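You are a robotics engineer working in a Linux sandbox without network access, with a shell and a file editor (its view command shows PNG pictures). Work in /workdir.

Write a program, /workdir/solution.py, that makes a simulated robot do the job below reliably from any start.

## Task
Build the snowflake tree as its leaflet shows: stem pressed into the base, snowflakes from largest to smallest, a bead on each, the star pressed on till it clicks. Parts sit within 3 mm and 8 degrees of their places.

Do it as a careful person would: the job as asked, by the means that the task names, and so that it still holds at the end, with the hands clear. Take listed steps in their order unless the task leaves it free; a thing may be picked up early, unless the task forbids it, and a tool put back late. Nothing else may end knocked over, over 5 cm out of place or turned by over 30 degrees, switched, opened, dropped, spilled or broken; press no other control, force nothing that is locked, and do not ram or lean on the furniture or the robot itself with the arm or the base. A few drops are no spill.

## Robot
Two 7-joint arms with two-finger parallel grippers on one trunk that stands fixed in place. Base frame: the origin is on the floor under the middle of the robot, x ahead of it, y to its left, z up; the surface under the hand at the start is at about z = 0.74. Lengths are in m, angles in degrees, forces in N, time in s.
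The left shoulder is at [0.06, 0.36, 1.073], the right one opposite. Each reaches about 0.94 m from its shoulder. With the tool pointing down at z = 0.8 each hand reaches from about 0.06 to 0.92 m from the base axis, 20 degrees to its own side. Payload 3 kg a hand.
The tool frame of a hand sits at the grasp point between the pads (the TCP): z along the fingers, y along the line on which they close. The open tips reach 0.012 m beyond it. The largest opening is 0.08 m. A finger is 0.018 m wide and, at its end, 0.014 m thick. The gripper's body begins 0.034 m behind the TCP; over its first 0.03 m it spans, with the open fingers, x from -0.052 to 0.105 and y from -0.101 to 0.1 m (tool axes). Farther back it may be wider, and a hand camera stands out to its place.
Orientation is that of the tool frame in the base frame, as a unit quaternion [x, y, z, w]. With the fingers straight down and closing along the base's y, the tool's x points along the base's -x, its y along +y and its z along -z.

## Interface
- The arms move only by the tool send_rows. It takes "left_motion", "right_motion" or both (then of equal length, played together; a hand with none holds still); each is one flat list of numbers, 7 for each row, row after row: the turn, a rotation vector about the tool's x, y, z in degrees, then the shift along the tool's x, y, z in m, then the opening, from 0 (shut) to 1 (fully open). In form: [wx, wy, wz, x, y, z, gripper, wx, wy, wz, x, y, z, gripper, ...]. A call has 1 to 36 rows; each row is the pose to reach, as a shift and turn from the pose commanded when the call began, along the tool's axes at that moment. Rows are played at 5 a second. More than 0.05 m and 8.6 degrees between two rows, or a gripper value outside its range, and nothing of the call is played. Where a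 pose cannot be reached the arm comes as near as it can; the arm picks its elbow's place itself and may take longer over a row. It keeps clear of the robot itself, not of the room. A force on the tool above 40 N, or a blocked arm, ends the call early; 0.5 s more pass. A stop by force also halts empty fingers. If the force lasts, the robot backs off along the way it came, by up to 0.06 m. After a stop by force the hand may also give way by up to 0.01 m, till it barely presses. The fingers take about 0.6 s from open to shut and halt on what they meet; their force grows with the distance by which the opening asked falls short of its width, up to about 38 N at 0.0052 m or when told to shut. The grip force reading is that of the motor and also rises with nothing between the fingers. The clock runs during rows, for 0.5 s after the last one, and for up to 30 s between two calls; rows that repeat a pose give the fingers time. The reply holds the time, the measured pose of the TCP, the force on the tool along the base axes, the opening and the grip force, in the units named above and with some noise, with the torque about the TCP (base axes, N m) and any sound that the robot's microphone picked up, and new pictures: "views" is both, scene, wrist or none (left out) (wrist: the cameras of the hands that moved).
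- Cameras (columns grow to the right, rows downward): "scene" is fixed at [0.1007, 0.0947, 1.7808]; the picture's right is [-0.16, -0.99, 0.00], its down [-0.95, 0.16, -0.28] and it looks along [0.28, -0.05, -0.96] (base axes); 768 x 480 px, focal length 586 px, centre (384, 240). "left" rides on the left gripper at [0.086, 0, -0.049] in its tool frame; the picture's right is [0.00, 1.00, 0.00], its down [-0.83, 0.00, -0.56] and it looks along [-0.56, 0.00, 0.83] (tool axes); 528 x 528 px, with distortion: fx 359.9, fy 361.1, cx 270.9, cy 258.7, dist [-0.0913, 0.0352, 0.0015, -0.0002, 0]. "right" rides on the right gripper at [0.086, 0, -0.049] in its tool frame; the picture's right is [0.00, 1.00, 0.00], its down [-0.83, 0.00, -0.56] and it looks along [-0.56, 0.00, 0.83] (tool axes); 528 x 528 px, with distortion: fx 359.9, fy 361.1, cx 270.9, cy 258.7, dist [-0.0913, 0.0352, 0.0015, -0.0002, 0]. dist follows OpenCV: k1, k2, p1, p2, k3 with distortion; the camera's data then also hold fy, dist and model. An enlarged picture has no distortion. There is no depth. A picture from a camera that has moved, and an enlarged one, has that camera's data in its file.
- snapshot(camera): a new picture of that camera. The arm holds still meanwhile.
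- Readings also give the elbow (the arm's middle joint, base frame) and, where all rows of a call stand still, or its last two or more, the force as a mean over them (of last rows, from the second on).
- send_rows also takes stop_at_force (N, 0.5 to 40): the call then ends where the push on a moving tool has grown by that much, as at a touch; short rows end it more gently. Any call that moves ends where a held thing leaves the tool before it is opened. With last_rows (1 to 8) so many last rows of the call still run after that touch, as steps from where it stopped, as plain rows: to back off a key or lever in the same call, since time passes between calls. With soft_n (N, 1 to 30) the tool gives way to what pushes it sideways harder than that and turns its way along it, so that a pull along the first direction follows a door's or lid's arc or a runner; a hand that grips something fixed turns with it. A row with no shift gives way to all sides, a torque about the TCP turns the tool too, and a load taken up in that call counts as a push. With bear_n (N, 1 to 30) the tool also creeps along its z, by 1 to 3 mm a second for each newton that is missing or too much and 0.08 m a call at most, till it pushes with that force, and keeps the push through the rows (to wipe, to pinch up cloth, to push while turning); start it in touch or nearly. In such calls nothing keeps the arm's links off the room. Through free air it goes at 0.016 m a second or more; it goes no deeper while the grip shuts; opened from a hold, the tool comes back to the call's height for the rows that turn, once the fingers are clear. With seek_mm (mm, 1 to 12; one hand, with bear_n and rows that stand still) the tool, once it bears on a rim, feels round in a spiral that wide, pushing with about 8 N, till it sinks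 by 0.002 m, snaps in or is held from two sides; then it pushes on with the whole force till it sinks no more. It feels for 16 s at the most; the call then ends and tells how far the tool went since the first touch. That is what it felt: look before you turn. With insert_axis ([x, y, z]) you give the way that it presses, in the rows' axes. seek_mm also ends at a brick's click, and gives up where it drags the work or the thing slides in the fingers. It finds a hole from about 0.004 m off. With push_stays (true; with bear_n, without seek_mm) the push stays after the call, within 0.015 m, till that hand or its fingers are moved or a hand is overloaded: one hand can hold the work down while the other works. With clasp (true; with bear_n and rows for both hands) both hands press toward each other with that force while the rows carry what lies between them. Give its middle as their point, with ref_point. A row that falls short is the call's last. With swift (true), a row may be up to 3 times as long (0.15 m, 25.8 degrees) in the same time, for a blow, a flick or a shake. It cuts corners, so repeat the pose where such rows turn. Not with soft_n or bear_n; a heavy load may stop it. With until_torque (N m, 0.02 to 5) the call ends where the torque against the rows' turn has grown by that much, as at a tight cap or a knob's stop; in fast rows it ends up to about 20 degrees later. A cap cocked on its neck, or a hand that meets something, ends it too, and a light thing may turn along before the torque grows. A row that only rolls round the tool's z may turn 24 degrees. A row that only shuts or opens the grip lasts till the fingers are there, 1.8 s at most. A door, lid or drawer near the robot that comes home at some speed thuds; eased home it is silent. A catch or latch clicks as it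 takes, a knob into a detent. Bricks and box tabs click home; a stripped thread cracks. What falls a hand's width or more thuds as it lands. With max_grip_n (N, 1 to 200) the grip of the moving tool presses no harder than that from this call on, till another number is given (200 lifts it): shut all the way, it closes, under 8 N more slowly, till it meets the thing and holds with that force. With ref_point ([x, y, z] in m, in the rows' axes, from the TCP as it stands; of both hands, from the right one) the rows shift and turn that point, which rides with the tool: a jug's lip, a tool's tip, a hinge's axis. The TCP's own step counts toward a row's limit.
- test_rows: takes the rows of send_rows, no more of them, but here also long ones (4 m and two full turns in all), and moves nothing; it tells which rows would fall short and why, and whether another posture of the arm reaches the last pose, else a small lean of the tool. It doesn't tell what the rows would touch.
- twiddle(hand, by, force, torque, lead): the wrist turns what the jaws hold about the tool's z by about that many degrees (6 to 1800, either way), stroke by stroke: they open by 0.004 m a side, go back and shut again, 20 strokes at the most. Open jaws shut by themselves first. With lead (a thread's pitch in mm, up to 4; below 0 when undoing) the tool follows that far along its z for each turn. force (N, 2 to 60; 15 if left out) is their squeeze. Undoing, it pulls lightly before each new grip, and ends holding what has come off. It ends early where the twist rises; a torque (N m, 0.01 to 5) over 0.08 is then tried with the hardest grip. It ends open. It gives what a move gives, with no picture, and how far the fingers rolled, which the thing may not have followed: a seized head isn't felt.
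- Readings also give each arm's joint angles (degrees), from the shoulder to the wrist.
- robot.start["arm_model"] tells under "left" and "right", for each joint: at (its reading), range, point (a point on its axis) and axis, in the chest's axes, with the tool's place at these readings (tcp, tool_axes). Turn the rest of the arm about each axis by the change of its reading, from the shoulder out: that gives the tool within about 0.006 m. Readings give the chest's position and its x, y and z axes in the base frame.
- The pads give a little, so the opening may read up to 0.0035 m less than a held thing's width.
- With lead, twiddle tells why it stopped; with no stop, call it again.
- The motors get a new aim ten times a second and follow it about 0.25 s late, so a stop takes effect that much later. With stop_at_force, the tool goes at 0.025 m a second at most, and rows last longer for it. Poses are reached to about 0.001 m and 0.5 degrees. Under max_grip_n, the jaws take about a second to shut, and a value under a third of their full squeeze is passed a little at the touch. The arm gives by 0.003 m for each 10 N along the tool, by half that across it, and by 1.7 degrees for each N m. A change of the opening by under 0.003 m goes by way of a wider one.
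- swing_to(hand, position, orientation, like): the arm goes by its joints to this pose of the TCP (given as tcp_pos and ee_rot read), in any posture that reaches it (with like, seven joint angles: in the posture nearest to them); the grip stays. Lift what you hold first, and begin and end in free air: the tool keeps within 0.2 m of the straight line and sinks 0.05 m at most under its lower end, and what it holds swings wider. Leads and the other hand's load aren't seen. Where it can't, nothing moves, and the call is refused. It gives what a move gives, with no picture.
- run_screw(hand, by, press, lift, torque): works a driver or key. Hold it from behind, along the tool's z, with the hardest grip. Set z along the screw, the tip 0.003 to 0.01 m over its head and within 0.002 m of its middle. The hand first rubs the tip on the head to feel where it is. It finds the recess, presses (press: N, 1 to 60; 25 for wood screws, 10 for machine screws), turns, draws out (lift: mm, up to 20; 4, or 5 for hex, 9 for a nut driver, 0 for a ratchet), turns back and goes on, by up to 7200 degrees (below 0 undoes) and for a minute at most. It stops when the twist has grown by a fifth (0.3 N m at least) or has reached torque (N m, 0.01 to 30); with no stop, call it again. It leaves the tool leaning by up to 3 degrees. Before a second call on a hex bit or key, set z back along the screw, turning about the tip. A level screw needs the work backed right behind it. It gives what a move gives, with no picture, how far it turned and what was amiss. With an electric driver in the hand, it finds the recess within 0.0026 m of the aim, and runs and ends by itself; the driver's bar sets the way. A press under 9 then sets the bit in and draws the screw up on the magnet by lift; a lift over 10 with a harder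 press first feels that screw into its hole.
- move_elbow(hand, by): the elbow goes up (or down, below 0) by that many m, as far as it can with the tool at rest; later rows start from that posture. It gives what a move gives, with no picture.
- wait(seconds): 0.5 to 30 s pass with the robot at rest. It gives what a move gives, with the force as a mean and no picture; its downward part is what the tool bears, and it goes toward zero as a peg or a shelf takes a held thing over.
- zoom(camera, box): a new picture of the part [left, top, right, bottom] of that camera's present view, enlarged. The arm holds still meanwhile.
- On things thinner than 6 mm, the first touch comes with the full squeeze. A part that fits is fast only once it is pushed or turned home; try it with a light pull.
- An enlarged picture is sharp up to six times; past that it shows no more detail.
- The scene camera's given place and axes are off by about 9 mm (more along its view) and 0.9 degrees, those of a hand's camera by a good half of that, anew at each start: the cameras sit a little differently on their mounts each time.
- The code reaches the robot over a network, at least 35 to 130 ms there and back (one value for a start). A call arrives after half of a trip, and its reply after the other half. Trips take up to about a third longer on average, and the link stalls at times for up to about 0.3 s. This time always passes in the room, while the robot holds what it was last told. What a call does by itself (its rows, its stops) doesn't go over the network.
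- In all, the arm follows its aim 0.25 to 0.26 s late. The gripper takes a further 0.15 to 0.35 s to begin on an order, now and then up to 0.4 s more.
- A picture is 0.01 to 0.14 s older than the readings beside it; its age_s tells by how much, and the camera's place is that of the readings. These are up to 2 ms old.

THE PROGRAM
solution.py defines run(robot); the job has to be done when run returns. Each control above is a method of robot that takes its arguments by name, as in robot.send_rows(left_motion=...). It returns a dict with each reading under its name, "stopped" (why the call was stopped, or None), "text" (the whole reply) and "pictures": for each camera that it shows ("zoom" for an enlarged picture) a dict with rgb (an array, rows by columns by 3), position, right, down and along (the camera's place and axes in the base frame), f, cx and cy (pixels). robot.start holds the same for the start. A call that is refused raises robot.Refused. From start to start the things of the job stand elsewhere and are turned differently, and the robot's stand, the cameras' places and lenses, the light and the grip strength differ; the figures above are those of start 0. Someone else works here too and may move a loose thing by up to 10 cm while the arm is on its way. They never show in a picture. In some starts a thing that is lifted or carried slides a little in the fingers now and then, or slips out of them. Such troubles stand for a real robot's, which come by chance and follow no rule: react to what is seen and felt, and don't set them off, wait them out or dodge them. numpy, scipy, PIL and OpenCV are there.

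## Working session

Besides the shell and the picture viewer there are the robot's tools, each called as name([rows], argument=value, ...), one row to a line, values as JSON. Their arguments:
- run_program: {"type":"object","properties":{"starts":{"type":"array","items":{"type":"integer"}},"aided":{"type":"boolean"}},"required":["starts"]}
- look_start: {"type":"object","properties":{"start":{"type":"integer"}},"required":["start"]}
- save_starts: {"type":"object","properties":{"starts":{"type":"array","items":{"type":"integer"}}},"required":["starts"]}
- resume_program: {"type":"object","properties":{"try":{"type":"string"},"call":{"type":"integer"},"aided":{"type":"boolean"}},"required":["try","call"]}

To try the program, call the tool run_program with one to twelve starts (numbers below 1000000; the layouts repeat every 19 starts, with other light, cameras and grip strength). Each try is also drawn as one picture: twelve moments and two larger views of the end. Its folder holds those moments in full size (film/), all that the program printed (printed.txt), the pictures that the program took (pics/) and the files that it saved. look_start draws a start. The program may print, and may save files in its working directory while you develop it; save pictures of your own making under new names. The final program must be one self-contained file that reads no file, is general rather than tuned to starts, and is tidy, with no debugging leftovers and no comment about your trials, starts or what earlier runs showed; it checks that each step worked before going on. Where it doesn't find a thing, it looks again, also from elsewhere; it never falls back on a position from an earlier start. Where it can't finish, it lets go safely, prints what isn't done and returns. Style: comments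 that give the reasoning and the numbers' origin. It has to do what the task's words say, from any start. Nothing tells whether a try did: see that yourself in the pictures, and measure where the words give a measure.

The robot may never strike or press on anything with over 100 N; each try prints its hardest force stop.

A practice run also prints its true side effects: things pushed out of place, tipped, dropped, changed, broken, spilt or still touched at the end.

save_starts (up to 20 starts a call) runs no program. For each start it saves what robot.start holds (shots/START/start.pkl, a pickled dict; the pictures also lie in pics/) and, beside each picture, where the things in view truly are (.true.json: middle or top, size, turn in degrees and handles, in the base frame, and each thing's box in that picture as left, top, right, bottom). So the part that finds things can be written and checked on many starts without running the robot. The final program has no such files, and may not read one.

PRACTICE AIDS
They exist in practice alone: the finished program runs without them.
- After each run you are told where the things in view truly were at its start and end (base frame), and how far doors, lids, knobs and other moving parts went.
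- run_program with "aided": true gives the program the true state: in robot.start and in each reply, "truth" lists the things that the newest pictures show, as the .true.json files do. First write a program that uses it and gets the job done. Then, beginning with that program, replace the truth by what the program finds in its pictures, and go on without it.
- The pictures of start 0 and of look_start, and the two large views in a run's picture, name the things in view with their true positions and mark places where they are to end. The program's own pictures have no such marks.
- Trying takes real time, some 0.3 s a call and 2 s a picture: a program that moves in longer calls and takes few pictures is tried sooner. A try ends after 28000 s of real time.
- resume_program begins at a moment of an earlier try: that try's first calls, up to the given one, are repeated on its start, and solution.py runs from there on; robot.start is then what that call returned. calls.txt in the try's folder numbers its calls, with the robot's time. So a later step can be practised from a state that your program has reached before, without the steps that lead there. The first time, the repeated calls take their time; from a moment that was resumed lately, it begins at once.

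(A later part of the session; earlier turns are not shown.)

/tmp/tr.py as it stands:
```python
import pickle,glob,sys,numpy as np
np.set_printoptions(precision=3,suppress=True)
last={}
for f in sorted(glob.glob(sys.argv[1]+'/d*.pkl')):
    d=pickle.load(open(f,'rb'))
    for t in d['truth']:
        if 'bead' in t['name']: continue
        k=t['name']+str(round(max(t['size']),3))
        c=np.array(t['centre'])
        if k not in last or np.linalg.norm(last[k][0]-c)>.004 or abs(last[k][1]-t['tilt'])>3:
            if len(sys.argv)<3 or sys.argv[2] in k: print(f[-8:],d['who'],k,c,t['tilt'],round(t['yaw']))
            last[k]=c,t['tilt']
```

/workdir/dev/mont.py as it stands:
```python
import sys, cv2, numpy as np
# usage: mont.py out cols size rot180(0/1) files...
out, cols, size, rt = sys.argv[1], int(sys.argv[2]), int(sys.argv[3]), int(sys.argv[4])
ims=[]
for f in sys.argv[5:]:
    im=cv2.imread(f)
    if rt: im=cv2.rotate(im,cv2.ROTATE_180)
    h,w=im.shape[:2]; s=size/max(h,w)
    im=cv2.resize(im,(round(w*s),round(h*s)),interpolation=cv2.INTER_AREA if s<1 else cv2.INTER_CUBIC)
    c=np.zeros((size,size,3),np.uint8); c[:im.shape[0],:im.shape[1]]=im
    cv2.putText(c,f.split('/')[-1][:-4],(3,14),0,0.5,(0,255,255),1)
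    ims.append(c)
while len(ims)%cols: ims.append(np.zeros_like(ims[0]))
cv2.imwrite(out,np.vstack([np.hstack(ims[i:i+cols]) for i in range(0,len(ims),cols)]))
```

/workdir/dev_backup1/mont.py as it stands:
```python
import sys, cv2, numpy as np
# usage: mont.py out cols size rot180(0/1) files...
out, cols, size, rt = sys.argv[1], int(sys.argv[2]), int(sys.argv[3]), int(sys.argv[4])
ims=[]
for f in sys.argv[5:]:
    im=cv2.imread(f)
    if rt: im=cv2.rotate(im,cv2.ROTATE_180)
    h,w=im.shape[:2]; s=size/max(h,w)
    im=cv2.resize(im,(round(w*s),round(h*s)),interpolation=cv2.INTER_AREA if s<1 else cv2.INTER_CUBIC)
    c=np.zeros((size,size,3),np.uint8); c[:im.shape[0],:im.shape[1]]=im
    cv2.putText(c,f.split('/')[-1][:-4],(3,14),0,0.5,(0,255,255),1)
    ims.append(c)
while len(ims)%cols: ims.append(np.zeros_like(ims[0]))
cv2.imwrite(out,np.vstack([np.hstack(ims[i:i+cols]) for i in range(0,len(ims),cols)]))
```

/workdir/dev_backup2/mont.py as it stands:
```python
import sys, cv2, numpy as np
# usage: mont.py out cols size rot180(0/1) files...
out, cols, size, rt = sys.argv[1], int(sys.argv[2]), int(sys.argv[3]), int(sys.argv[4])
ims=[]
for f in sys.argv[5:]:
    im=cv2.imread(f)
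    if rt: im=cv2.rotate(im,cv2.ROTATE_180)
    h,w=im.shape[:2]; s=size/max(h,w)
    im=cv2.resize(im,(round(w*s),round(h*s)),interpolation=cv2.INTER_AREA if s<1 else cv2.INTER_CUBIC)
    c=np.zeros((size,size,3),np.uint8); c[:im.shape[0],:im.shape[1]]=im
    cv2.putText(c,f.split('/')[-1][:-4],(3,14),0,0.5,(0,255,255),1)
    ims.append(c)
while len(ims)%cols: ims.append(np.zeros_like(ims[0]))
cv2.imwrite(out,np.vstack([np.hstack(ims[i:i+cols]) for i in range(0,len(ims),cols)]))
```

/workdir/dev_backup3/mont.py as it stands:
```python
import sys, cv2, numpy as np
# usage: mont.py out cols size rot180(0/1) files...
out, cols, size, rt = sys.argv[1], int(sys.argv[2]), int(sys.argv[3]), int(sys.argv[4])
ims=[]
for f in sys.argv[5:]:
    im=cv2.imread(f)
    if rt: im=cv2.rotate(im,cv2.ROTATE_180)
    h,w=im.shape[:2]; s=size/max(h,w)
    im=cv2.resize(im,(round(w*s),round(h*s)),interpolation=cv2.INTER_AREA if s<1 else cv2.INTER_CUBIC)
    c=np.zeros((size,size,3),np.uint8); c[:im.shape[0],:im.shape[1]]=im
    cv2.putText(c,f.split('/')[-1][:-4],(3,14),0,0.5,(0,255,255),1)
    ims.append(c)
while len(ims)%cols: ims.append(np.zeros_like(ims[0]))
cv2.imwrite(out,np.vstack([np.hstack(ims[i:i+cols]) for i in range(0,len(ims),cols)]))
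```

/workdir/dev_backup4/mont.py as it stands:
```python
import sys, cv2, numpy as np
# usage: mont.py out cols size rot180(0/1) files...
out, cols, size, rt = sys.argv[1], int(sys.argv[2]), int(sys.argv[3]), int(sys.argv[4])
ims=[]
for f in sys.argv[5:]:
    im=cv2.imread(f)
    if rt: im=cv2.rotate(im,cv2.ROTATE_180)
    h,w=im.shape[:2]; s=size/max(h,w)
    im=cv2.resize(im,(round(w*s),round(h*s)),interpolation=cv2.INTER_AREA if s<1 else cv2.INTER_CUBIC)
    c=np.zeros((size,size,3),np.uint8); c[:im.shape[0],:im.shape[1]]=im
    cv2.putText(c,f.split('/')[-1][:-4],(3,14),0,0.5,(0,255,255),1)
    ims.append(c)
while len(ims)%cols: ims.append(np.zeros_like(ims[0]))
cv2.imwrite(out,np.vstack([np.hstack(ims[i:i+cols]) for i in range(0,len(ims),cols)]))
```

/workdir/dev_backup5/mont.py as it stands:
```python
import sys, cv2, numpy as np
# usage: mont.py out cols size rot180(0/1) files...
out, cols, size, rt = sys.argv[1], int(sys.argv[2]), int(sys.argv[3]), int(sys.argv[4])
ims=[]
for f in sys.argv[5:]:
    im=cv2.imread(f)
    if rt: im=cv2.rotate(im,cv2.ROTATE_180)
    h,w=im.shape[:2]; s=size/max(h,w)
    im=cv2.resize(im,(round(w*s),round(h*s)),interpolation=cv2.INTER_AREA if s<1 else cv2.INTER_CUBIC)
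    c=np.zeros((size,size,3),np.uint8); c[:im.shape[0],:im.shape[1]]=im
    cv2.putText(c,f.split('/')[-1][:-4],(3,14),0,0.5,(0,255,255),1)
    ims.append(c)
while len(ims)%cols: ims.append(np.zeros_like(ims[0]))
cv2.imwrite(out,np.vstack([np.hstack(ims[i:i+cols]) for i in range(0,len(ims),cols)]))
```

run_program(starts=[47,23,36,37,8,70], aided=true)

```text
start 47: the program ran to its end; ended at 2058 s after 1163 calls; force stops 0; side effects: tree bead0 on the floor; picture: runs/024_start47/film.png
truly, at the start (base frame, m): huge green snowflake middle [0.735, 0.2, 0.766], turned -90.0 degrees; red wooden bead middle [0.81, -0.001, 0.759], turned -40.0 degrees; large white snowflake middle [0.74, -0.355, 0.766], turned -67.0 degrees; red wooden bead middle [0.826, -0.139, 0.751], turned 108.0 degrees; large green snowflake middle [0.59, 0.19, 0.766], turned -44.0 degrees; red wooden bead middle [0.627, -0.269, 0.759], turned -148.0 degrees; medium white snowflake middle [0.6, -0.35, 0.766], turned -21.0 degrees; red wooden bead middle [0.451, -0.305, 0.747], turned -120.0 degrees; medium green snowflake middle [0.75, 0.065, 0.766], turned 2.0 degrees; red wooden bead middle [0.468, -0.254, 0.747], turned 161.0 degrees; small white snowflake middle [0.755, -0.225, 0.766], turned 25.0 degrees; red wooden bead middle [0.588, -0.033, 0.759], turned 131.0 degrees; small green snowflake middle [0.64, 0.07, 0.766], turned 48.0 degrees; red wooden bead middle [0.762, -0.157, 0.759], turned 79.0 degrees; tree stem middle [0.65, -0.23, 0.845], turned -90.0 degrees; gold star topper middle [0.535, -0.275, 0.783], turned -90.0 degrees
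truly, at the end (base frame, m): huge green snowflake middle [0.69, -0.08, 0.8], turned -149.0 degrees; red wooden bead middle [-0.048, 0.592, 0.01], turned 117.0 degrees; large white snowflake middle [0.69, -0.08, 0.819], turned -55.0 degrees; large green snowflake middle [0.69, -0.079, 0.838], turned -84.0 degrees; red wooden bead middle [0.689, -0.079, 0.866], turned -152.0 degrees; medium white snowflake middle [0.69, -0.08, 0.856], turned 0.0 degrees; red wooden bead middle [0.689, -0.08, 0.903], turned -113.0 degrees; medium green snowflake middle [0.69, -0.079, 0.875], turned -30.0 degrees; red wooden bead middle [0.689, -0.08, 0.885], turned 158.0 degrees; small white snowflake middle [0.689, -0.08, 0.894], turned 0.0 degrees; small green snowflake middle [0.689, -0.079, 0.913], turned 30.0 degrees; red wooden bead middle [0.69, -0.08, 0.828], turned 77.0 degrees; tree stem middle [0.69, -0.08, 0.852], turned -85.0 degrees; gold star topper middle [0.535, -0.275, 0.783], turned -90.0 degrees; red mailer right front ear middle [0.525, 0.495, 0.741], turned to -0.0 degrees (shut 90.0, open 0.0); red mailer right inner wall middle [0.61, 0.422, 0.741], turned to 0.0 degrees (shut 90.0, open 0.0)
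truly, parts that move: red mailer right front ear turns from 90 (shut) to 0 (open) degrees: -0 at the start, -0 to -0 on the way, -0 at the end; red mailer right inner wall turns from 90 (shut) to 0 (open) degrees: 0 at the start, 0 to 0 on the way, 0 at the end
flake 1: it slipped out of the fingers
bead: it slipped out of the fingers
bead: it slipped out of the fingers
bead: it is not seen in its seat
flake 4: it slipped out of the fingers
flake 4: it slipped out of the fingers
Stopped, because bead 7 is not found. Not done: bead 7, star.

start 23: the program ran to its end; ended at 1437 s after 802 calls; force stops 0; side effects: none; picture: runs/024_start23/film.png
truly, at the start (base frame, m): huge green snowflake middle [0.685, 0.3, 0.766], turned -90.0 degrees; red wooden bead middle [0.722, 0.043, 0.759], turned 55.0 degrees; large white snowflake middle [0.69, -0.255, 0.766], turned -67.0 degrees; red wooden bead middle [0.452, 0.142, 0.759], turned 161.0 degrees; large green snowflake middle [0.54, 0.29, 0.766], turned -44.0 degrees; red wooden bead middle [0.592, -0.079, 0.759], turned 82.0 degrees; medium white snowflake middle [0.55, -0.25, 0.766], turned -21.0 degrees; red wooden bead middle [0.514, -0.097, 0.759], turned 124.0 degrees; medium green snowflake middle [0.7, 0.165, 0.766], turned 2.0 degrees; red wooden bead middle [0.486, 0.102, 0.759], turned 135.0 degrees; small white snowflake middle [0.705, -0.125, 0.766], turned 25.0 degrees; red wooden bead middle [0.541, -0.051, 0.759], turned 28.0 degrees; small green snowflake middle [0.59, 0.17, 0.766], turned 48.0 degrees; red wooden bead middle [0.457, -0.083, 0.759], turned 140.0 degrees; tree stem middle [0.6, -0.13, 0.845], turned -90.0 degrees; gold star topper middle [0.485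, -0.175, 0.783], turned -90.0 degrees
truly, at the end (base frame, m): huge green snowflake middle [0.641, 0.021, 0.801], turned -94.0 degrees; red wooden bead middle [0.64, 0.02, 0.829], turned 59.0 degrees; large white snowflake middle [0.64, 0.021, 0.82], turned -61.0 degrees; red wooden bead middle [0.641, 0.021, 0.904], turned 161.0 degrees; large green snowflake middle [0.641, 0.021, 0.838], turned -30.0 degrees; medium white snowflake middle [0.641, 0.021, 0.857], turned 0.0 degrees; medium green snowflake middle [0.641, 0.021, 0.876], turned 90.0 degrees; red wooden bead middle [0.64, 0.022, 0.867], turned 131.0 degrees; small white snowflake middle [0.641, 0.022, 0.895], turned 0.0 degrees; red wooden bead middle [0.642, 0.022, 0.923], turned -64.0 degrees; small green snowflake middle [0.642, 0.022, 0.914], turned 90.0 degrees; red wooden bead middle [0.64, 0.021, 0.885], turned 137.0 degrees; tree stem middle [0.641, 0.021, 0.852], turned -79.0 degrees; gold star topper middle [0.533, -0.068, 0.758], turned 104.0 degrees; red mailer right inner wall middle [0.56, 0.522, 0.741], turned to 0.0 degrees (shut 90.0, open 0.0); red mailer right front ear middle [0.475, 0.595, 0.741], turned to -0.0 degrees (shut 90.0, open 0.0)
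truly, parts that move: red mailer right inner wall turns from 90 (shut) to 0 (open) degrees: 0 at the start, 0 to 0 on the way, 0 at the end; red mailer right front ear turns from 90 (shut) to 0 (open) degrees: -0 at the start, -0 to -0 on the way, -0 at the end
stem: it slipped out of the fingers
flake 1: it slipped out of the fingers
bead: it slipped out of the fingers
flake 4: it cannot be made out in the fingers
bead: it is not where it was seen
bead: it slipped out of the fingers
flake 7: it slipped out of the fingers
star: it slipped out of the fingers
Stopped, because no hand can bring star to the tree. Not done: star.

start 36: the program ran to its end; ended at 1822 s after 1062 calls; force stops 0; side effects: none; picture: runs/024_start36/film.png
truly, at the start (base frame, m): huge green snowflake middle [0.635, 0.3, 0.766], turned -90.0 degrees; red wooden bead middle [0.703, 0.1, 0.759], turned -111.0 degrees; large white snowflake middle [0.64, -0.255, 0.766], turned -67.0 degrees; red wooden bead middle [0.355, 0.228, 0.747], turned 2.0 degrees; large green snowflake middle [0.49, 0.29, 0.766], turned -44.0 degrees; red wooden bead middle [0.404, 0.063, 0.759], turned -86.0 degrees; medium white snowflake middle [0.5, -0.25, 0.766], turned -21.0 degrees; red wooden bead middle [0.373, -0.189, 0.747], turned -14.0 degrees; medium green snowflake middle [0.65, 0.165, 0.766], turned 2.0 degrees; red wooden bead middle [0.37, -0.105, 0.747], turned -90.0 degrees; small white snowflake middle [0.655, -0.125, 0.766], turned 25.0 degrees; red wooden bead middle [0.478, 0.119, 0.759], turned -96.0 degrees; small green snowflake middle [0.54, 0.17, 0.766], turned 48.0 degrees; red wooden bead middle [0.586, -0.124, 0.759], turned -85.0 degrees; tree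 stem middle [0.55, -0.13, 0.845], turned -90.0 degrees; gold star topper middle [0.435, -0.175, 0.783], turned -90.0 degrees
truly, at the end (base frame, m): huge green snowflake middle [0.59, 0.02, 0.8], turned -90.0 degrees; red wooden bead middle [0.59, 0.02, 0.828], turned -75.0 degrees; large white snowflake middle [0.59, 0.02, 0.819], turned -39.0 degrees; red wooden bead middle [0.591, 0.02, 0.923], turned 22.0 degrees; large green snowflake middle [0.59, 0.02, 0.838], turned -9.0 degrees; red wooden bead middle [0.591, 0.02, 0.866], turned -65.0 degrees; medium white snowflake middle [0.591, 0.02, 0.856], turned 21.0 degrees; red wooden bead middle [0.591, 0.02, 0.904], turned 6.0 degrees; medium green snowflake middle [0.59, 0.02, 0.875], turned -9.0 degrees; red wooden bead middle [0.59, 0.02, 0.885], turned -76.0 degrees; small white snowflake middle [0.591, 0.02, 0.894], turned 21.0 degrees; red wooden bead middle [0.59, 0.02, 0.847], turned -76.0 degrees; small green snowflake middle [0.591, 0.02, 0.913], turned 51.0 degrees; red wooden bead middle [0.59, 0.02, 0.809], turned -129.0 degrees; tree stem middle [0.59, 0.02, 0.852], turned -81.0 degrees; gold star topper middle [0.591, 0.02, 0.963], turned -89.0 degrees
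stem: it slipped out of the fingers
bead: it is not where it was seen
bead: it slipped out of the fingers
flake 4: it slipped out of the fingers
bead: it slipped out of the fingers
star: it slipped out of the fingers
star: it lies in the fingers so that it cannot be seated
star: it lies in the fingers so that it cannot be seated
Stopped, because no hand gets at a flake that has been knocked round. Not done: the last check.

start 37: the program ran to its end; ended at 2058 s after 1159 calls; force stops 0; side effects: none; picture: runs/024_start37/film.png
truly, at the start (base frame, m): huge green snowflake middle [0.535, 0.35, 0.766], turned -90.0 degrees; red wooden bead middle [0.427, 0.457, 0.747], turned 8.0 degrees; large white snowflake middle [0.54, -0.205, 0.766], turned -67.0 degrees; red wooden bead middle [0.264, 0.141, 0.747], turned 128.0 degrees; large green snowflake middle [0.39, 0.34, 0.766], turned -44.0 degrees; red wooden bead middle [0.302, 0.228, 0.759], turned -112.0 degrees; medium white snowflake middle [0.4, -0.2, 0.766], turned -21.0 degrees; red wooden bead middle [0.271, -0.005, 0.747], turned 58.0 degrees; medium green snowflake middle [0.55, 0.215, 0.766], turned 2.0 degrees; red wooden bead middle [0.395, -0.096, 0.759], turned -23.0 degrees; small white snowflake middle [0.555, -0.075, 0.766], turned 25.0 degrees; red wooden bead middle [0.273, 0.044, 0.747], turned 56.0 degrees; small green snowflake middle [0.44, 0.22, 0.766], turned 48.0 degrees; red wooden bead middle [0.394, 0.048, 0.759], turned -99.0 degrees; tree stem middle [0.45, -0.08, 0.845], turned -90.0 degrees; gold star topper middle [0.335, -0.125, 0.783], turned -90.0 degrees
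truly, at the end (base frame, m): huge green snowflake middle [0.436, 0.053, 0.801], turned -52.0 degrees; red wooden bead middle [0.182, 0.096, 0.053], turned 174.0 degrees; large white snowflake middle [0.437, 0.053, 0.82], turned -16.0 degrees; red wooden bead middle [0.437, 0.052, 0.886], turned 145.0 degrees; large green snowflake middle [0.437, 0.053, 0.839], turned -3.0 degrees; red wooden bead middle [0.436, 0.053, 0.905], turned -24.0 degrees; medium white snowflake middle [0.437, 0.052, 0.857], turned 32.0 degrees; red wooden bead middle [0.437, 0.053, 0.867], turned 78.0 degrees; medium green snowflake middle [0.437, 0.052, 0.876], turned -11.0 degrees; red wooden bead middle [0.437, 0.053, 0.829], turned 18.0 degrees; small white snowflake middle [0.437, 0.052, 0.895], turned 19.0 degrees; small green snowflake middle [0.437, 0.053, 0.914], turned 30.0 degrees; tree stem middle [0.436, 0.053, 0.853], turned -11.0 degrees; gold star topper middle [0.335, -0.125, 0.783], turned -90.0 degrees; address label middle [0.575, 0.51, 0.815], turned -90.0 degrees; red mailer right inner wall middle [0.41, 0.572, 0.741], turned to 0.0 degrees (shut 90.0, open 0.0)
truly, parts that move: red mailer right inner wall turns from 90 (shut) to 0 (open) degrees: 0 at the start, 0 to 0 on the way, 0 at the end
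stem: it slipped out of the fingers
flake 2: it slipped out of the fingers
bead: it slipped out of the fingers
bead: it slipped out of the fingers
bead: it slipped out of the fingers
flake 6: it slipped out of the fingers
tree: the tree is not found again
tree: the fingers closed to 0 mm, not on its 7 mm
tree: the fingers closed to 0 mm, not on its 7 mm
bead: it slipped out of the fingers
bead: it slipped out of the fingers
Stopped, because bead 7 is not found. Not done: bead 7, star.

start 8: the program ran to its end; ended at 1352 s after 832 calls; force stops 0; side effects: none; picture: runs/024_start8/film.png
truly, at the start (base frame, m): huge green snowflake middle [0.635, 0.2, 0.766], turned -90.0 degrees; red wooden bead middle [0.513, -0.113, 0.759], turned -8.0 degrees; large white snowflake middle [0.64, -0.355, 0.766], turned -67.0 degrees; red wooden bead middle [0.48, -0.151, 0.759], turned 24.0 degrees; large green snowflake middle [0.49, 0.19, 0.766], turned -44.0 degrees; red wooden bead middle [0.559, -0.188, 0.759], turned 32.0 degrees; medium white snowflake middle [0.5, -0.35, 0.766], turned -21.0 degrees; red wooden bead middle [0.503, -0.225, 0.759], turned 171.0 degrees; medium green snowflake middle [0.65, 0.065, 0.766], turned 2.0 degrees; red wooden bead middle [0.496, -0.016, 0.759], turned -179.0 degrees; small white snowflake middle [0.655, -0.225, 0.766], turned 25.0 degrees; red wooden bead middle [0.393, -0.374, 0.759], turned -112.0 degrees; small green snowflake middle [0.54, 0.07, 0.766], turned 48.0 degrees; red wooden bead middle [0.365, -0.202, 0.747], turned -49.0 degrees; tree stem middle [0.55, -0.23, 0.845], turned -90.0 degrees; gold star topper middle [0.435, -0.275, 0.783], turned -90.0 degrees
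truly, at the end (base frame, m): huge green snowflake middle [0.59, -0.08, 0.8], turned -88.0 degrees; red wooden bead middle [0.59, -0.08, 0.809], turned -5.0 degrees; large white snowflake middle [0.59, -0.08, 0.819], turned -60.0 degrees; red wooden bead middle [0.59, -0.08, 0.847], turned 16.0 degrees; large green snowflake middle [0.59, -0.08, 0.838], turned -30.0 degrees; red wooden bead middle [0.59, -0.08, 0.866], turned -11.0 degrees; medium white snowflake middle [0.59, -0.08, 0.856], turned 1.0 degrees; red wooden bead middle [0.59, -0.08, 0.885], turned 171.0 degrees; medium green snowflake middle [0.59, -0.08, 0.875], turned -29.0 degrees; red wooden bead middle [0.59, -0.08, 0.828], turned -178.0 degrees; small white snowflake middle [0.59, -0.08, 0.894], turned 1.0 degrees; red wooden bead middle [0.59, -0.079, 0.923], turned -113.0 degrees; small green snowflake middle [0.589, -0.08, 0.913], turned 31.0 degrees; red wooden bead middle [0.589, -0.08, 0.904], turned -49.0 degrees; tree stem middle [0.59, -0.08, 0.852], turned -87.0 degrees; gold star topper middle [0.59, -0.079, 0.963], turned -92.0 degrees
truly, parts that move: red mailer right front ear turns from 90 (shut) to 0 (open) degrees: -0 at the start, -0 to -0 on the way, -0 at the end
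flake 2: it slipped out of the fingers
bead: it slipped out of the fingers
bead: it slipped out of the fingers
star: it slipped out of the fingers
The tree is built.

start 70: the program ran to its end; ended at 783 s after 323 calls; force stops 0; side effects: none; picture: runs/024_start70/film.png
truly, at the start (base frame, m): huge green snowflake middle [0.635, 0.15, 0.766], turned -90.0 degrees; red wooden bead middle [0.398, 0.066, 0.759], turned -34.0 degrees; large white snowflake middle [0.64, -0.405, 0.766], turned -67.0 degrees; red wooden bead middle [0.391, 0.138, 0.759], turned 109.0 degrees; large green snowflake middle [0.49, 0.14, 0.766], turned -44.0 degrees; red wooden bead middle [0.35, -0.174, 0.747], turned 119.0 degrees; medium white snowflake middle [0.5, -0.4, 0.766], turned -21.0 degrees; red wooden bead middle [0.631, -0.049, 0.759], turned -66.0 degrees; medium green snowflake middle [0.65, 0.015, 0.766], turned 2.0 degrees; red wooden bead middle [0.43, -0.256, 0.759], turned 75.0 degrees; small white snowflake middle [0.655, -0.275, 0.766], turned 25.0 degrees; red wooden bead middle [0.586, -0.224, 0.759], turned 25.0 degrees; small green snowflake middle [0.54, 0.02, 0.766], turned 48.0 degrees; red wooden bead middle [0.361, -0.093, 0.747], turned -34.0 degrees; tree stem middle [0.55, -0.28, 0.845], turned -90.0 degrees; gold star topper middle [0.435, -0.325, 0.783], turned -90.0 degrees
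truly, at the end (base frame, m): huge green snowflake middle [0.635, 0.15, 0.766], turned -90.0 degrees; red wooden bead middle [0.398, 0.066, 0.759], turned -34.0 degrees; large white snowflake middle [0.64, -0.405, 0.766], turned -67.0 degrees; red wooden bead middle [0.391, 0.138, 0.759], turned 109.0 degrees; large green snowflake middle [0.49, 0.14, 0.766], turned -44.0 degrees; red wooden bead middle [0.35, -0.174, 0.747], turned 119.0 degrees; medium white snowflake middle [0.5, -0.4, 0.766], turned -21.0 degrees; red wooden bead middle [0.631, -0.049, 0.759], turned -66.0 degrees; medium green snowflake middle [0.65, 0.017, 0.766], turned 5.0 degrees; red wooden bead middle [0.43, -0.256, 0.759], turned 75.0 degrees; small white snowflake middle [0.655, -0.275, 0.766], turned 25.0 degrees; red wooden bead middle [0.586, -0.224, 0.759], turned 25.0 degrees; small green snowflake middle [0.54, 0.02, 0.766], turned 48.0 degrees; red wooden bead middle [0.361, -0.093, 0.747], turned -34.0 degrees; tree stem middle [0.613, -0.028, 0.777], turned 0.0 degrees; gold star topper middle [0.435, -0.325, 0.783], turned -90.0 degrees
stem: it slipped out of the fingers
Stopped, because stem is not found. Not done: stem, flake 1, bead 1, flake 2, bead 2, flake 3, bead 3, flake 4, bead 4, flake 5, bead 5, flake 6, bead 6, flake 7, bead 7, star.
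```

```bash
cd /workdir; grep -v "stops so far\|hardest press" runs/024_start70/log.txt | grep -A60 "FAULT" | grep -v "move_elbow\|travel" | cut -c1-160 | head -24; ls runs/024_start70/pics | sed -n 30,50p | tr '\n' ' '; cat dev/off.py | head -30
```

```text
[83 149s] FAULT drop at [ 0.5909 -0.1289  0.9662]
[86 155s] MISHAP in bring it slipped out of the fingers
[86 155s] MISHAP in press_home it slipped out of the fingers
[88 158s] look_round ['stem']
[103 178s]   fit005 check_seat stem q 0.00 d [0. 0. 0.] 0.0 deg tilt 0.0 ERR [ -22.4 -100.5   73.9] yaw 0.0 truetilt 98
[103 178s]   check_seat False cpu 0.2
[103 178s]   fit006 miss_knocked bead q 1.00 d [-0.1 -0.3  0.4] 0.3 deg tilt 0.2 ERR [0.7 1.5 0.3] yaw -0.0 truetilt 0
[103 178s]   fit007 miss_knocked bead q 0.90 d [-0.5 -0.6  0.9] 0.9 deg tilt 0.8 ERR [0.1 1.3 0.9] yaw 0.0 truetilt 0
[103 178s]   MISSING stem 1 0.0
[103 178s]   MISSING stem 1 0.015
[103 178s]   MISSING stem 1 0.03
[103 178s] sweep ['stem']
[103 178s] look_round ['stem']
[118 226s]     swing_to
[126 238s]   MISSING stem 1 0.0
[126 238s]   MISSING stem 1 0.015
[126 238s]   MISSING stem 1 0.03
[126 238s] look_round ['stem']
[145 283s]   MISSING stem 1 0.0
[145 283s]   MISSING stem 1 0.015
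[145 283s]   MISSING stem 1 0.03
[145 283s]   MISSING stem 1 0.045
[145 283s]   MISSING stem 1 0.06
[145 283s] look_round ['stem']
070_left.png 075_left.json 075_left.png 079_left.json 079_left.png 089_zoom.json 089_zoom.png 094_zoom.json 094_zoom.png 110_right.json 110_right.png 114_right.json 114_right.png 117_right.json 117_right.png 121_right.json 121_right.png 131_left.json 131_left.png 135_left.json 135_left.png import json, glob, time, sys, os
for f in ('head','p1_pictures','p2_calib','p3_shapes','p4_world'):
    if os.path.exists(f'/workdir/dev/{f}.py'): exec(open(f'/workdir/dev/{f}.py').read())
np.set_printoptions(precision=4, suppress=True, linewidth=170)
def pic(path):
    p = json.load(open(path[:-4]+'.json')); p['rgb'] = cv2.imread(path)[..., ::-1]; return p
def truth(s):
    T={}
    for f in glob.glob(f'/workdir/shots/{s%19}/pics/*.true.json'):
        for t in json.load(open(f))['things']: T[(t['name'],tuple(t['centre']))]=t
    return list(T.values())
def picture_of(view, items, size=400, crop=True):
    im = view.rgb[..., ::-1].copy(); pts=[]
    for shape, place in items:
        for P,_,_ in contours(shape,place,view):
            if len(P): pts.append(view.project(apply(place,P[::1+len(P)//70])))
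    pts=np.vstack(pts); lo,hi=np.clip(pts.min(0),0,528),np.clip(pts.max(0),0,528)
    c=(lo+hi)/2; h=max((hi-lo).max()*.62,20) if crop else 264
    if not crop: c=view.size/2
    k=size/(2*h); M=np.array([[k,0,size/2-k*c[0]],[0,k,size/2-k*c[1]]])
    im[view.hidden>0]=im[view.hidden>0]*.6+np.array([100,0,0])
    im=cv2.warpAffine(im,M,(size,size),flags=cv2.INTER_CUBIC)
    for p in pts@M[:,:2].T+M[:,2]:
        if abs(p).max()<5000: cv2.circle(im,(int(p[0]*16),int(p[1]*16)),12,(255,255,0),-1,cv2.LINE_AA,4)
    return im
def montage(ims, cols, out='/tmp/a.png'):
    ims=list(ims)
    while len(ims)%cols: ims.append(ims[0]*0)
    cv2.imwrite(out,np.vstack([np.hstack(ims[i:i+cols]) for i in range(0,len(ims),cols)]))
_init=View.__init__
```

```bash
cd /workdir; python dev/mont.py /tmp/m.png 4 380 0 runs/024_start70/pics/{110,114,117,121}_right.png
```

```text
(no output)
```

View /tmp/m.png

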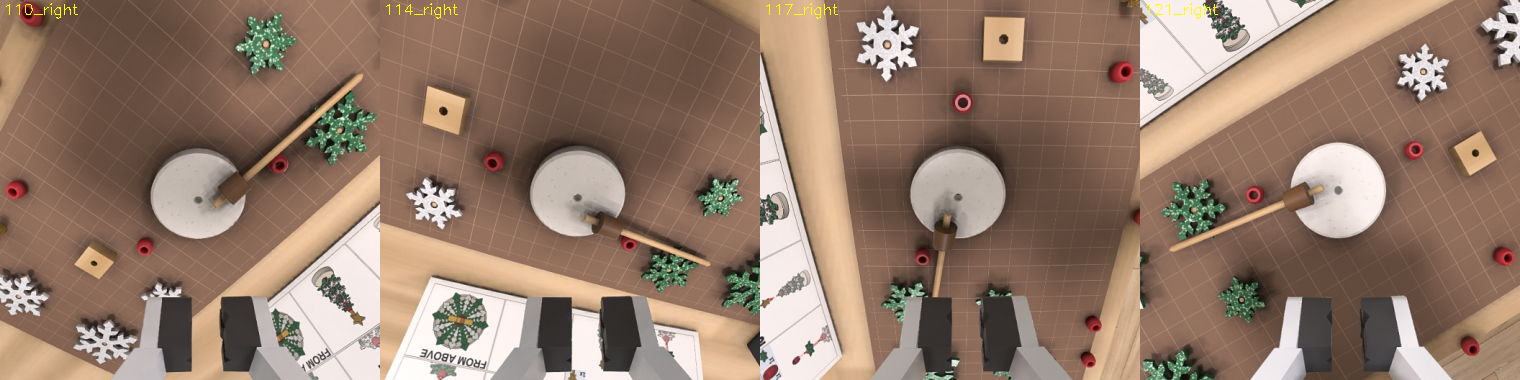

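```bash
cd /workdir; F='stops so far\|hardest press\|move_elbow\|travel\|miss_knocked'; echo == 23; grep -v "$F" runs/024_start23/log.txt | tail -9 | cut -c1-160; echo == 36; grep -v "$F" runs/024_start36/log.txt | grep -v "inspect_finished" | tail -14 | cut -c1-200; echo == 37; grep -v "$F" runs/024_start37/log.txt | grep -B12 -A32 -m1 "move_tree" | grep -v MISSING| cut -c1-170
```

```text
== 23
[778 1369s] look_round ['star']
[800 1400s]   fit164 check_seat star q 0.00 d [0. 0. 0.] 0.0 deg tilt 0.4 ERR [107.8  89.6 203.2] yaw -13.9 truetilt 92
[800 1400s]   check_seat False cpu 0.7
[800 1400s]   found star [ 0.5375 -0.0658  0.7582] tilt 90 ERR [-0.3  1.   0.2] yaw -0.1 truetilt 92
[800 1400s] sweep ['star']
[800 1400s]   choose NONE cpu 1.1
[800 1400s] set_aside ['star']
[800 1400s]   choose NONE cpu 1.1
[802 1437s] end cpu 271
== 36
[1017 1747s]   fit191 inspect_tree stem q 0.69 d [ 0.1  0.  -0.8] 0.1 deg tilt 0.5 ERR [-0.1 -0.7 -2.1] yaw 0.0 truetilt 0
[1017 1747s]   tree True [0.5904 0.0196] sway [-1.1 -0.6]
[1022 1750s]   fit192 inspect_load star q 0.79 d [-0.  0.  0.] 0.7 deg tilt 0.4 ERR [-0.7 -0.6 -0.8] yaw -1.4 truetilt 1
[1022 1750s]   bring [0.581 0.023 0.962] head 160 tilt 68 fall 0.001 cpu 1.6
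[1023 1755s]     send_rows left {'stop_at_force': 4} [0.5819, 0.0234, 0.9633] [0.4, 1.6, 1.6] 0.0481 None heard: snap
[1029 1760s]   fit193 check_seat star q 0.89 d [ 0.1 -0.4  1. ] 0.8 deg tilt 0.5 ERR [-0.5 -0.7 -0.8] yaw -1.6 truetilt 0
[1029 1760s]   check_seat True cpu 0.1
[1037 1769s]   FINISHED turns [ 0.2  0.4 -0.2  0.1 -0.1 -0.6  0.2 -0.6] sway [0.3 0.2]
[1037 1769s] FAULT turn flake 2 20.317852631534763
[1037 1769s] turn_flake []
[1060 1812s]   FINISHED turns [ 0.3 21.1 20.5 20.9 20.5 20.4 21.8 -0.3] sway [-0.  0.]
[1060 1812s] FAULT turn flake 1 21.243865877094706
[1060 1812s] turn_flake []
[1062 1822s] end cpu 274
== 37
[605 1083s] FAULT drop at [0.5011 0.0553 0.98  ]
[608 1089s] MISHAP in bring it slipped out of the fingers
[608 1089s] MISHAP in thread it slipped out of the fingers
[610 1092s] look_round ['flake 6']
[621 1122s]     swing_to
[633 1139s]   fit119 check_seat flake q 0.00 d [0. 0. 0.] 0.0 deg tilt 0.2 ERR [-31.9  73.2 140.3] yaw -13.0 truetilt 0
[633 1139s]   check_seat False cpu 1.4
[633 1139s]   found flake [ 0.52   -0.0066  0.7533] tilt 0 ERR [-1.  -0.6 -0.7] yaw -0.3 truetilt 0
[633 1139s] sweep ['flake 6']
[633 1139s]   choose NONE cpu 0.2
[633 1139s] set_aside ['flake 6']
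[633 1139s]   choose NONE cpu 0.2
[633 1139s] move_tree ['flake 6']
[634 1139s]   choose tree left [0.489 0.067 0.925] head 180 tilt 0 cost 8.3 fall 0.000 cpu 13.1
[641 1174s]   fit120 is_still_there stem q 0.00 d [0. 0. 0.] 0.0 deg tilt 0.2 ERR [-0.7 -1.7 -1.2] yaw -0.0 truetilt 1
[648 1190s] find_tree_again ['flake 6']
[648 1190s] look_round ['flake 6']
[662 1208s]   fit121 find_tree_again stem q 0.39 d [ 4.1 -2.3 -0. ] 1.5 deg tilt 0.0 ERR [-0.9 -1.3 -1.2] yaw -0.0 truetilt 0
[662 1208s]   fit122 find_tree_again stem q 0.38 d [-1.9 -0.3 -0.1] 1.5 deg tilt 0.0 ERR [-0.9 -1.3 -1.2] yaw -0.0 truetilt 0
[662 1208s]   fit123 find_tree_again stem q 0.06 d [-0.9 -1.1  0. ] 1.3 deg tilt 0.0 ERR [-13.9  23.9  -1.2] yaw -0.0 truetilt 0
[662 1208s]   fit124 find_tree_again stem q 0.08 d [ 1.1 -1.2  0. ] 1.3 deg tilt 0.0 ERR [-29.9  -2.2  -1.2] yaw 0.0 truetilt 0
[665 1215s]   choose flake 6 right [0.496 0.001 0.766] head -17 tilt 0 cost 6.1 fall 0.005 cpu 0.4
[665 1215s] pick ['flake 6']
[671 1225s]   fit125 inspect flake q 0.94 d [1.3 0.3 0.1] 0.1 deg tilt 0.0 ERR [ 0.3 -0.2 -0.6] yaw -0.2 truetilt 0
[675 1232s]   fit126 is_still_there flake q 0.91 d [-0.1 -0.2  0.1] 0.1 deg tilt 0.1 ERR [ 0.2 -0.4 -0.6] yaw -0.2 truetilt 0
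[676 1234s]     send_rows right {'stop_at_force': 3} [0.4976, 0.0014, 0.7646] [0.3, -0.1, -0.4] 0.0448 stopped in row 6 (right hand): the force on the tool changed by as 
[677 1235s]     send_rows right {'stop_at_force': 3} [0.4976, 0.0014, 0.7645] [0.7, -0.1, 0.9] 0.0448 stopped in row 4 (right hand): the force on the tool changed by as m
[680 1240s] thread ['flake 6']
[683 1245s]   fit127 inspect_load flake q 0.72 d [ 0.6 -1.4  1. ] 0.7 deg tilt 0.4 ERR [ 0.3 -0.1 -0.9] yaw 0.3 truetilt 1
[683 1245s]   fit128 inspect_tree stem q 0.49 d [ 0.6  0.2 -0. ] 0.3 deg tilt 0.3 ERR [ 0.1 -1.  -1.2] yaw -0.0 truetilt 0
[683 1245s]   tree True [0.3941 0.1217] sway [1.6 0.4]
[686 1248s]   fit129 inspect_load flake q 0.71 d [-0.1  0.1 -0.3] 0.2 deg tilt 0.2 ERR [-0.1 -0.4 -0.7] yaw 0.3 truetilt 0
[686 1248s]   bring [0.373 0.136 0.905] head -29 tilt 0 fall 0.008 cpu 1.3
[688 1251s]   fit130 inspect_load flake q 0.73 d [-0.3  0.1  0.2] 0.1 deg tilt 0.2 ERR [ 0.2 -0.7 -0.9] yaw -0.2 truetilt 0
[692 1258s]   fit131 check_seat flake q 0.81 d [ 0.2 -0.5 -0.1] 1.1 deg tilt 0.4 ERR [ 0.3 -0.5  0.2] yaw -0.5 truetilt 0
[692 1258s]   check_seat True cpu 0.1
[692 1258s]   fit132 inspect_tree stem q 0.86 d [ 0.8  0.3 -0. ] 0.6 deg tilt 0.4 ERR [ 0.1 -0.4 -1.2] yaw -0.0 truetilt 0
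[692 1258s]   tree True [0.3941 0.1217] sway [ 1.3 -0.7]
[692 1258s] move_tree ['bead 6']
[695 1275s]   choose tree left [0.395 0.121 0.925] head 30 tilt 0 cost 12.4 fall 0.000 cpu 10.8
[704 1292s]   fit133 is_still_there stem q 0.00 d [0. 0. 0.] 0.0 deg tilt 0.5 ERR [-0.3 -0.6 -1.2] yaw 0.0 truetilt 0
[708 1301s]     send_rows left {'stop_at_force': 10} [0.4609, 0.0836, 0.9329] [-1.9, 1.1, 3.6] 0.0064 stopped in row 7 (left hand): the force on the tool changed by as mu
[710 1306s]     send_rows left {'stop_at_force': 10} [0.4798, 0.0721, 0.9328] [-1.6, 0.2, 3.2] 0.0063 stopped in row 9 (left hand): the force on the tool changed by as mu
[713 1310s] find_tree_again ['bead 6']
[713 1310s] look_round ['bead 6']
```

```bash
cd /workdir; F='stops so far\|hardest press\|move_elbow\|travel\|miss_knocked'; grep -v "$F" runs/024_start37/log.txt | awk -F'[][ ]' '$2>=713 && $2<=900' | grep -v "MISSING\|look_round\|swing_to"| cut -c1-170 | head -44; python /tmp/tr.py runs/024_start37 | tail -22; python dev/mont.py /tmp/m.png 4 400 0 $(ls runs/024_start37/film/*.png | sed -n 7,10p) runs/024_start23/film/11*.png
```

```text
[713 1310s] find_tree_again ['bead 6']
[727 1332s]   fit134 find_tree_again stem q 0.19 d [-1.7  0.2  0.4] 0.2 deg tilt 0.0 ERR [-0.7 -0.8 -1.8] yaw -0.0 truetilt 0
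[727 1332s]   fit135 find_tree_again stem q 0.19 d [0.3 0.2 0.4] 0.1 deg tilt 0.0 ERR [-0.7 -0.8 -1.8] yaw 0.0 truetilt 0
[727 1332s]   fit136 find_tree_again stem q 0.00 d [0. 0. 0.] 0.0 deg tilt 0.0 ERR [131.  -21.   -2.2] yaw -0.0 truetilt 0
[727 1332s]   fit137 find_tree_again stem q 0.00 d [0. 0. 0.] 0.0 deg tilt 0.0 ERR [125.  -19.   -2.2] yaw -0.0 truetilt 0
[727 1332s] MISHAP in find_tree_again the tree is not found again
[727 1332s] MISHAP in move_tree the tree is not found again
[729 1336s] find_tree_again ['bead 6']
[743 1357s]   fit138 find_tree_again stem q 0.18 d [-1.4  0.1  0.3] 0.7 deg tilt 0.0 ERR [-0.4 -0.9 -1.8] yaw 0.0 truetilt 0
[743 1357s]   fit139 find_tree_again stem q 0.18 d [0.6 0.1 0.3] 0.4 deg tilt 0.0 ERR [-0.4 -0.9 -1.9] yaw 0.0 truetilt 0
[743 1357s]   fit140 find_tree_again stem q 0.00 d [0. 0. 0.] 0.0 deg tilt 0.0 ERR [117.  -25.   -2.2] yaw -0.0 truetilt 0
[743 1357s]   fit141 find_tree_again stem q 0.00 d [0. 0. 0.] 0.0 deg tilt 0.0 ERR [133.  -35.   -2.2] yaw -0.0 truetilt 0
[743 1357s] MISHAP in find_tree_again the tree is not found again
[743 1357s] move_tree ['bead 6']
[744 1357s]   choose tree left [0.48  0.072 0.925] head 90 tilt 0 cost 12.4 fall 0.000 cpu 12.2
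[753 1388s]   fit142 is_still_there stem q 0.00 d [0. 0. 0.] 0.0 deg tilt 0.5 ERR [44.5 18.8 -2.2] yaw 0.0 truetilt 0
[754 1389s] MISHAP in move_tree the fingers closed to 0 mm, not on its 7 mm
[756 1392s] find_tree_again ['bead 6']
[770 1411s]   fit143 find_tree_again stem q 0.19 d [0.3 0.3 0.3] 0.3 deg tilt 0.0 ERR [-0.7 -0.7 -1.8] yaw 0.0 truetilt 0
[770 1411s]   fit144 find_tree_again stem q 0.18 d [-1.7  0.3  0.3] 0.5 deg tilt 0.0 ERR [-0.7 -0.7 -1.9] yaw 0.0 truetilt 0
[770 1411s] MISHAP in find_tree_again the tree is not found again
[770 1411s] move_tree ['bead 6']
[771 1411s]   choose tree left [0.48  0.072 0.925] head 153 tilt 0 cost 12.7 fall 0.000 cpu 12.1
[777 1439s]   fit145 is_still_there stem q 0.00 d [0. 0. 0.] 0.0 deg tilt 0.5 ERR [44.5 18.8 -2.2] yaw 0.0 truetilt 0
[778 1440s] MISHAP in move_tree the fingers closed to 0 mm, not on its 7 mm
[780 1443s] find_tree_again ['bead 6']
[793 1460s]   fit146 find_tree_again stem q 0.20 d [-1.6  0.1  0.4] 0.3 deg tilt 0.0 ERR [-0.6 -0.9 -1.8] yaw -0.0 truetilt 0
[793 1460s]   fit147 find_tree_again stem q 0.19 d [0.4 0.1 0.3] 0.1 deg tilt 0.0 ERR [-0.6 -0.9 -1.8] yaw -0.0 truetilt 0
[793 1460s] MISHAP in find_tree_again the tree is not found again
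[794 1460s]   choose bead left [0.301 0.227 0.766] head 104 tilt 0 cost 3.6 fall 0.001 cpu 1.9
[794 1460s] pick ['bead 6']
[798 1472s]   fit148 inspect bead q 0.88 d [0.2 0.5 1.3] 3.2 deg tilt 0.2 ERR [-1.  -0.   1.1] yaw -0.0 truetilt 0
[798 1472s]   fit149 inspect bead q 0.89 d [ 0.2 -0.9  0.3] 3.1 deg tilt 0.1 ERR [-0.8 -0.9  0.1] yaw 0.0 truetilt 0
[801 1478s]   fit150 is_still_there bead q 0.86 d [ 0.4 -0.2  0.3] 0.7 deg tilt 0.5 ERR [-0.4 -1.1  0.1] yaw 0.0 truetilt 0
[803 1482s] thread ['bead 6']
[806 1487s]     send_rows left {} [0.4317, 0.1156, 0.9371] [0.2, 0.0, 0.4] 0.0336 None heard: thud
[806 1487s] FAULT drop at [0.4317 0.1156 0.9371]
[809 1493s] MISHAP in bring it slipped out of the fingers
[809 1493s] MISHAP in thread it slipped out of the fingers
[829 1521s]   fit151 check_seat bead q 0.00 d [0. 0. 0.] 0.0 deg tilt 0.5 ERR [-9.1  3.6 18.8] yaw 0.0 truetilt 1
[829 1521s]   check_seat False cpu 0.2
[829 1521s]   found bead [0.3676 0.1676 0.7588] tilt 0 ERR [-1.4 -0.4 -0.2] yaw -0.0 truetilt 0
[829 1521s] sweep ['bead 6']
[830 1521s]   choose bead left [0.368 0.168 0.766] head 15 tilt 0 cost 2.7 fall 0.001 cpu 1.3
d131.pkl check_seat small white snowflake0.064 [0.395 0.122 0.894] 0 0
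d134.pkl find_tree_again huge green snowflake0.114 [0.435 0.054 0.801] 0 -51
d134.pkl find_tree_again large white snowflake0.104 [0.435 0.053 0.82 ] 0 -18
d134.pkl find_tree_again large green snowflake0.094 [0.436 0.053 0.839] 0 12
d134.pkl find_tree_again medium white snowflake0.084 [0.436 0.053 0.858] 0 44
d134.pkl find_tree_again medium green snowflake0.074 [0.436 0.053 0.876] 0 12
d134.pkl find_tree_again small white snowflake0.064 [0.436 0.053 0.895] 0 40
d134.pkl find_tree_again tree stem0.185 [0.435 0.053 0.853] 0 -10
d155.pkl is_still_there large white snowflake0.104 [0.436 0.054 0.823] 21 -14
d155.pkl is_still_there large green snowflake0.094 [0.436 0.054 0.844] 1 -5
d155.pkl is_still_there medium white snowflake0.084 [0.435 0.054 0.863] 1 31
d155.pkl is_still_there medium green snowflake0.074 [0.436 0.054 0.882] 1 -12
d155.pkl is_still_there small white snowflake0.064 [0.436 0.054 0.901] 1 16
d156.pkl inspect_load large white snowflake0.104 [0.436 0.053 0.82 ] 0 -16
d156.pkl inspect_load large green snowflake0.094 [0.436 0.053 0.839] 0 -4
d156.pkl inspect_load medium white snowflake0.084 [0.436 0.052 0.857] 0 32
d156.pkl inspect_load medium green snowflake0.074 [0.436 0.052 0.876] 0 -11
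d156.pkl inspect_load small white snowflake0.064 [0.436 0.052 0.895] 0 19
d169.pkl inspect_load small green snowflake0.054 [0.436 0.051 0.964] 1 30
d171.pkl inspect_load small green snowflake0.054 [0.435 0.052 0.949] 0 30
d172.pkl inspect_load small green snowflake0.054 [0.435 0.052 0.936] 0 30
d173.pkl check_seat small green snowflake0.054 [0.437 0.053 0.914] 0 30
```

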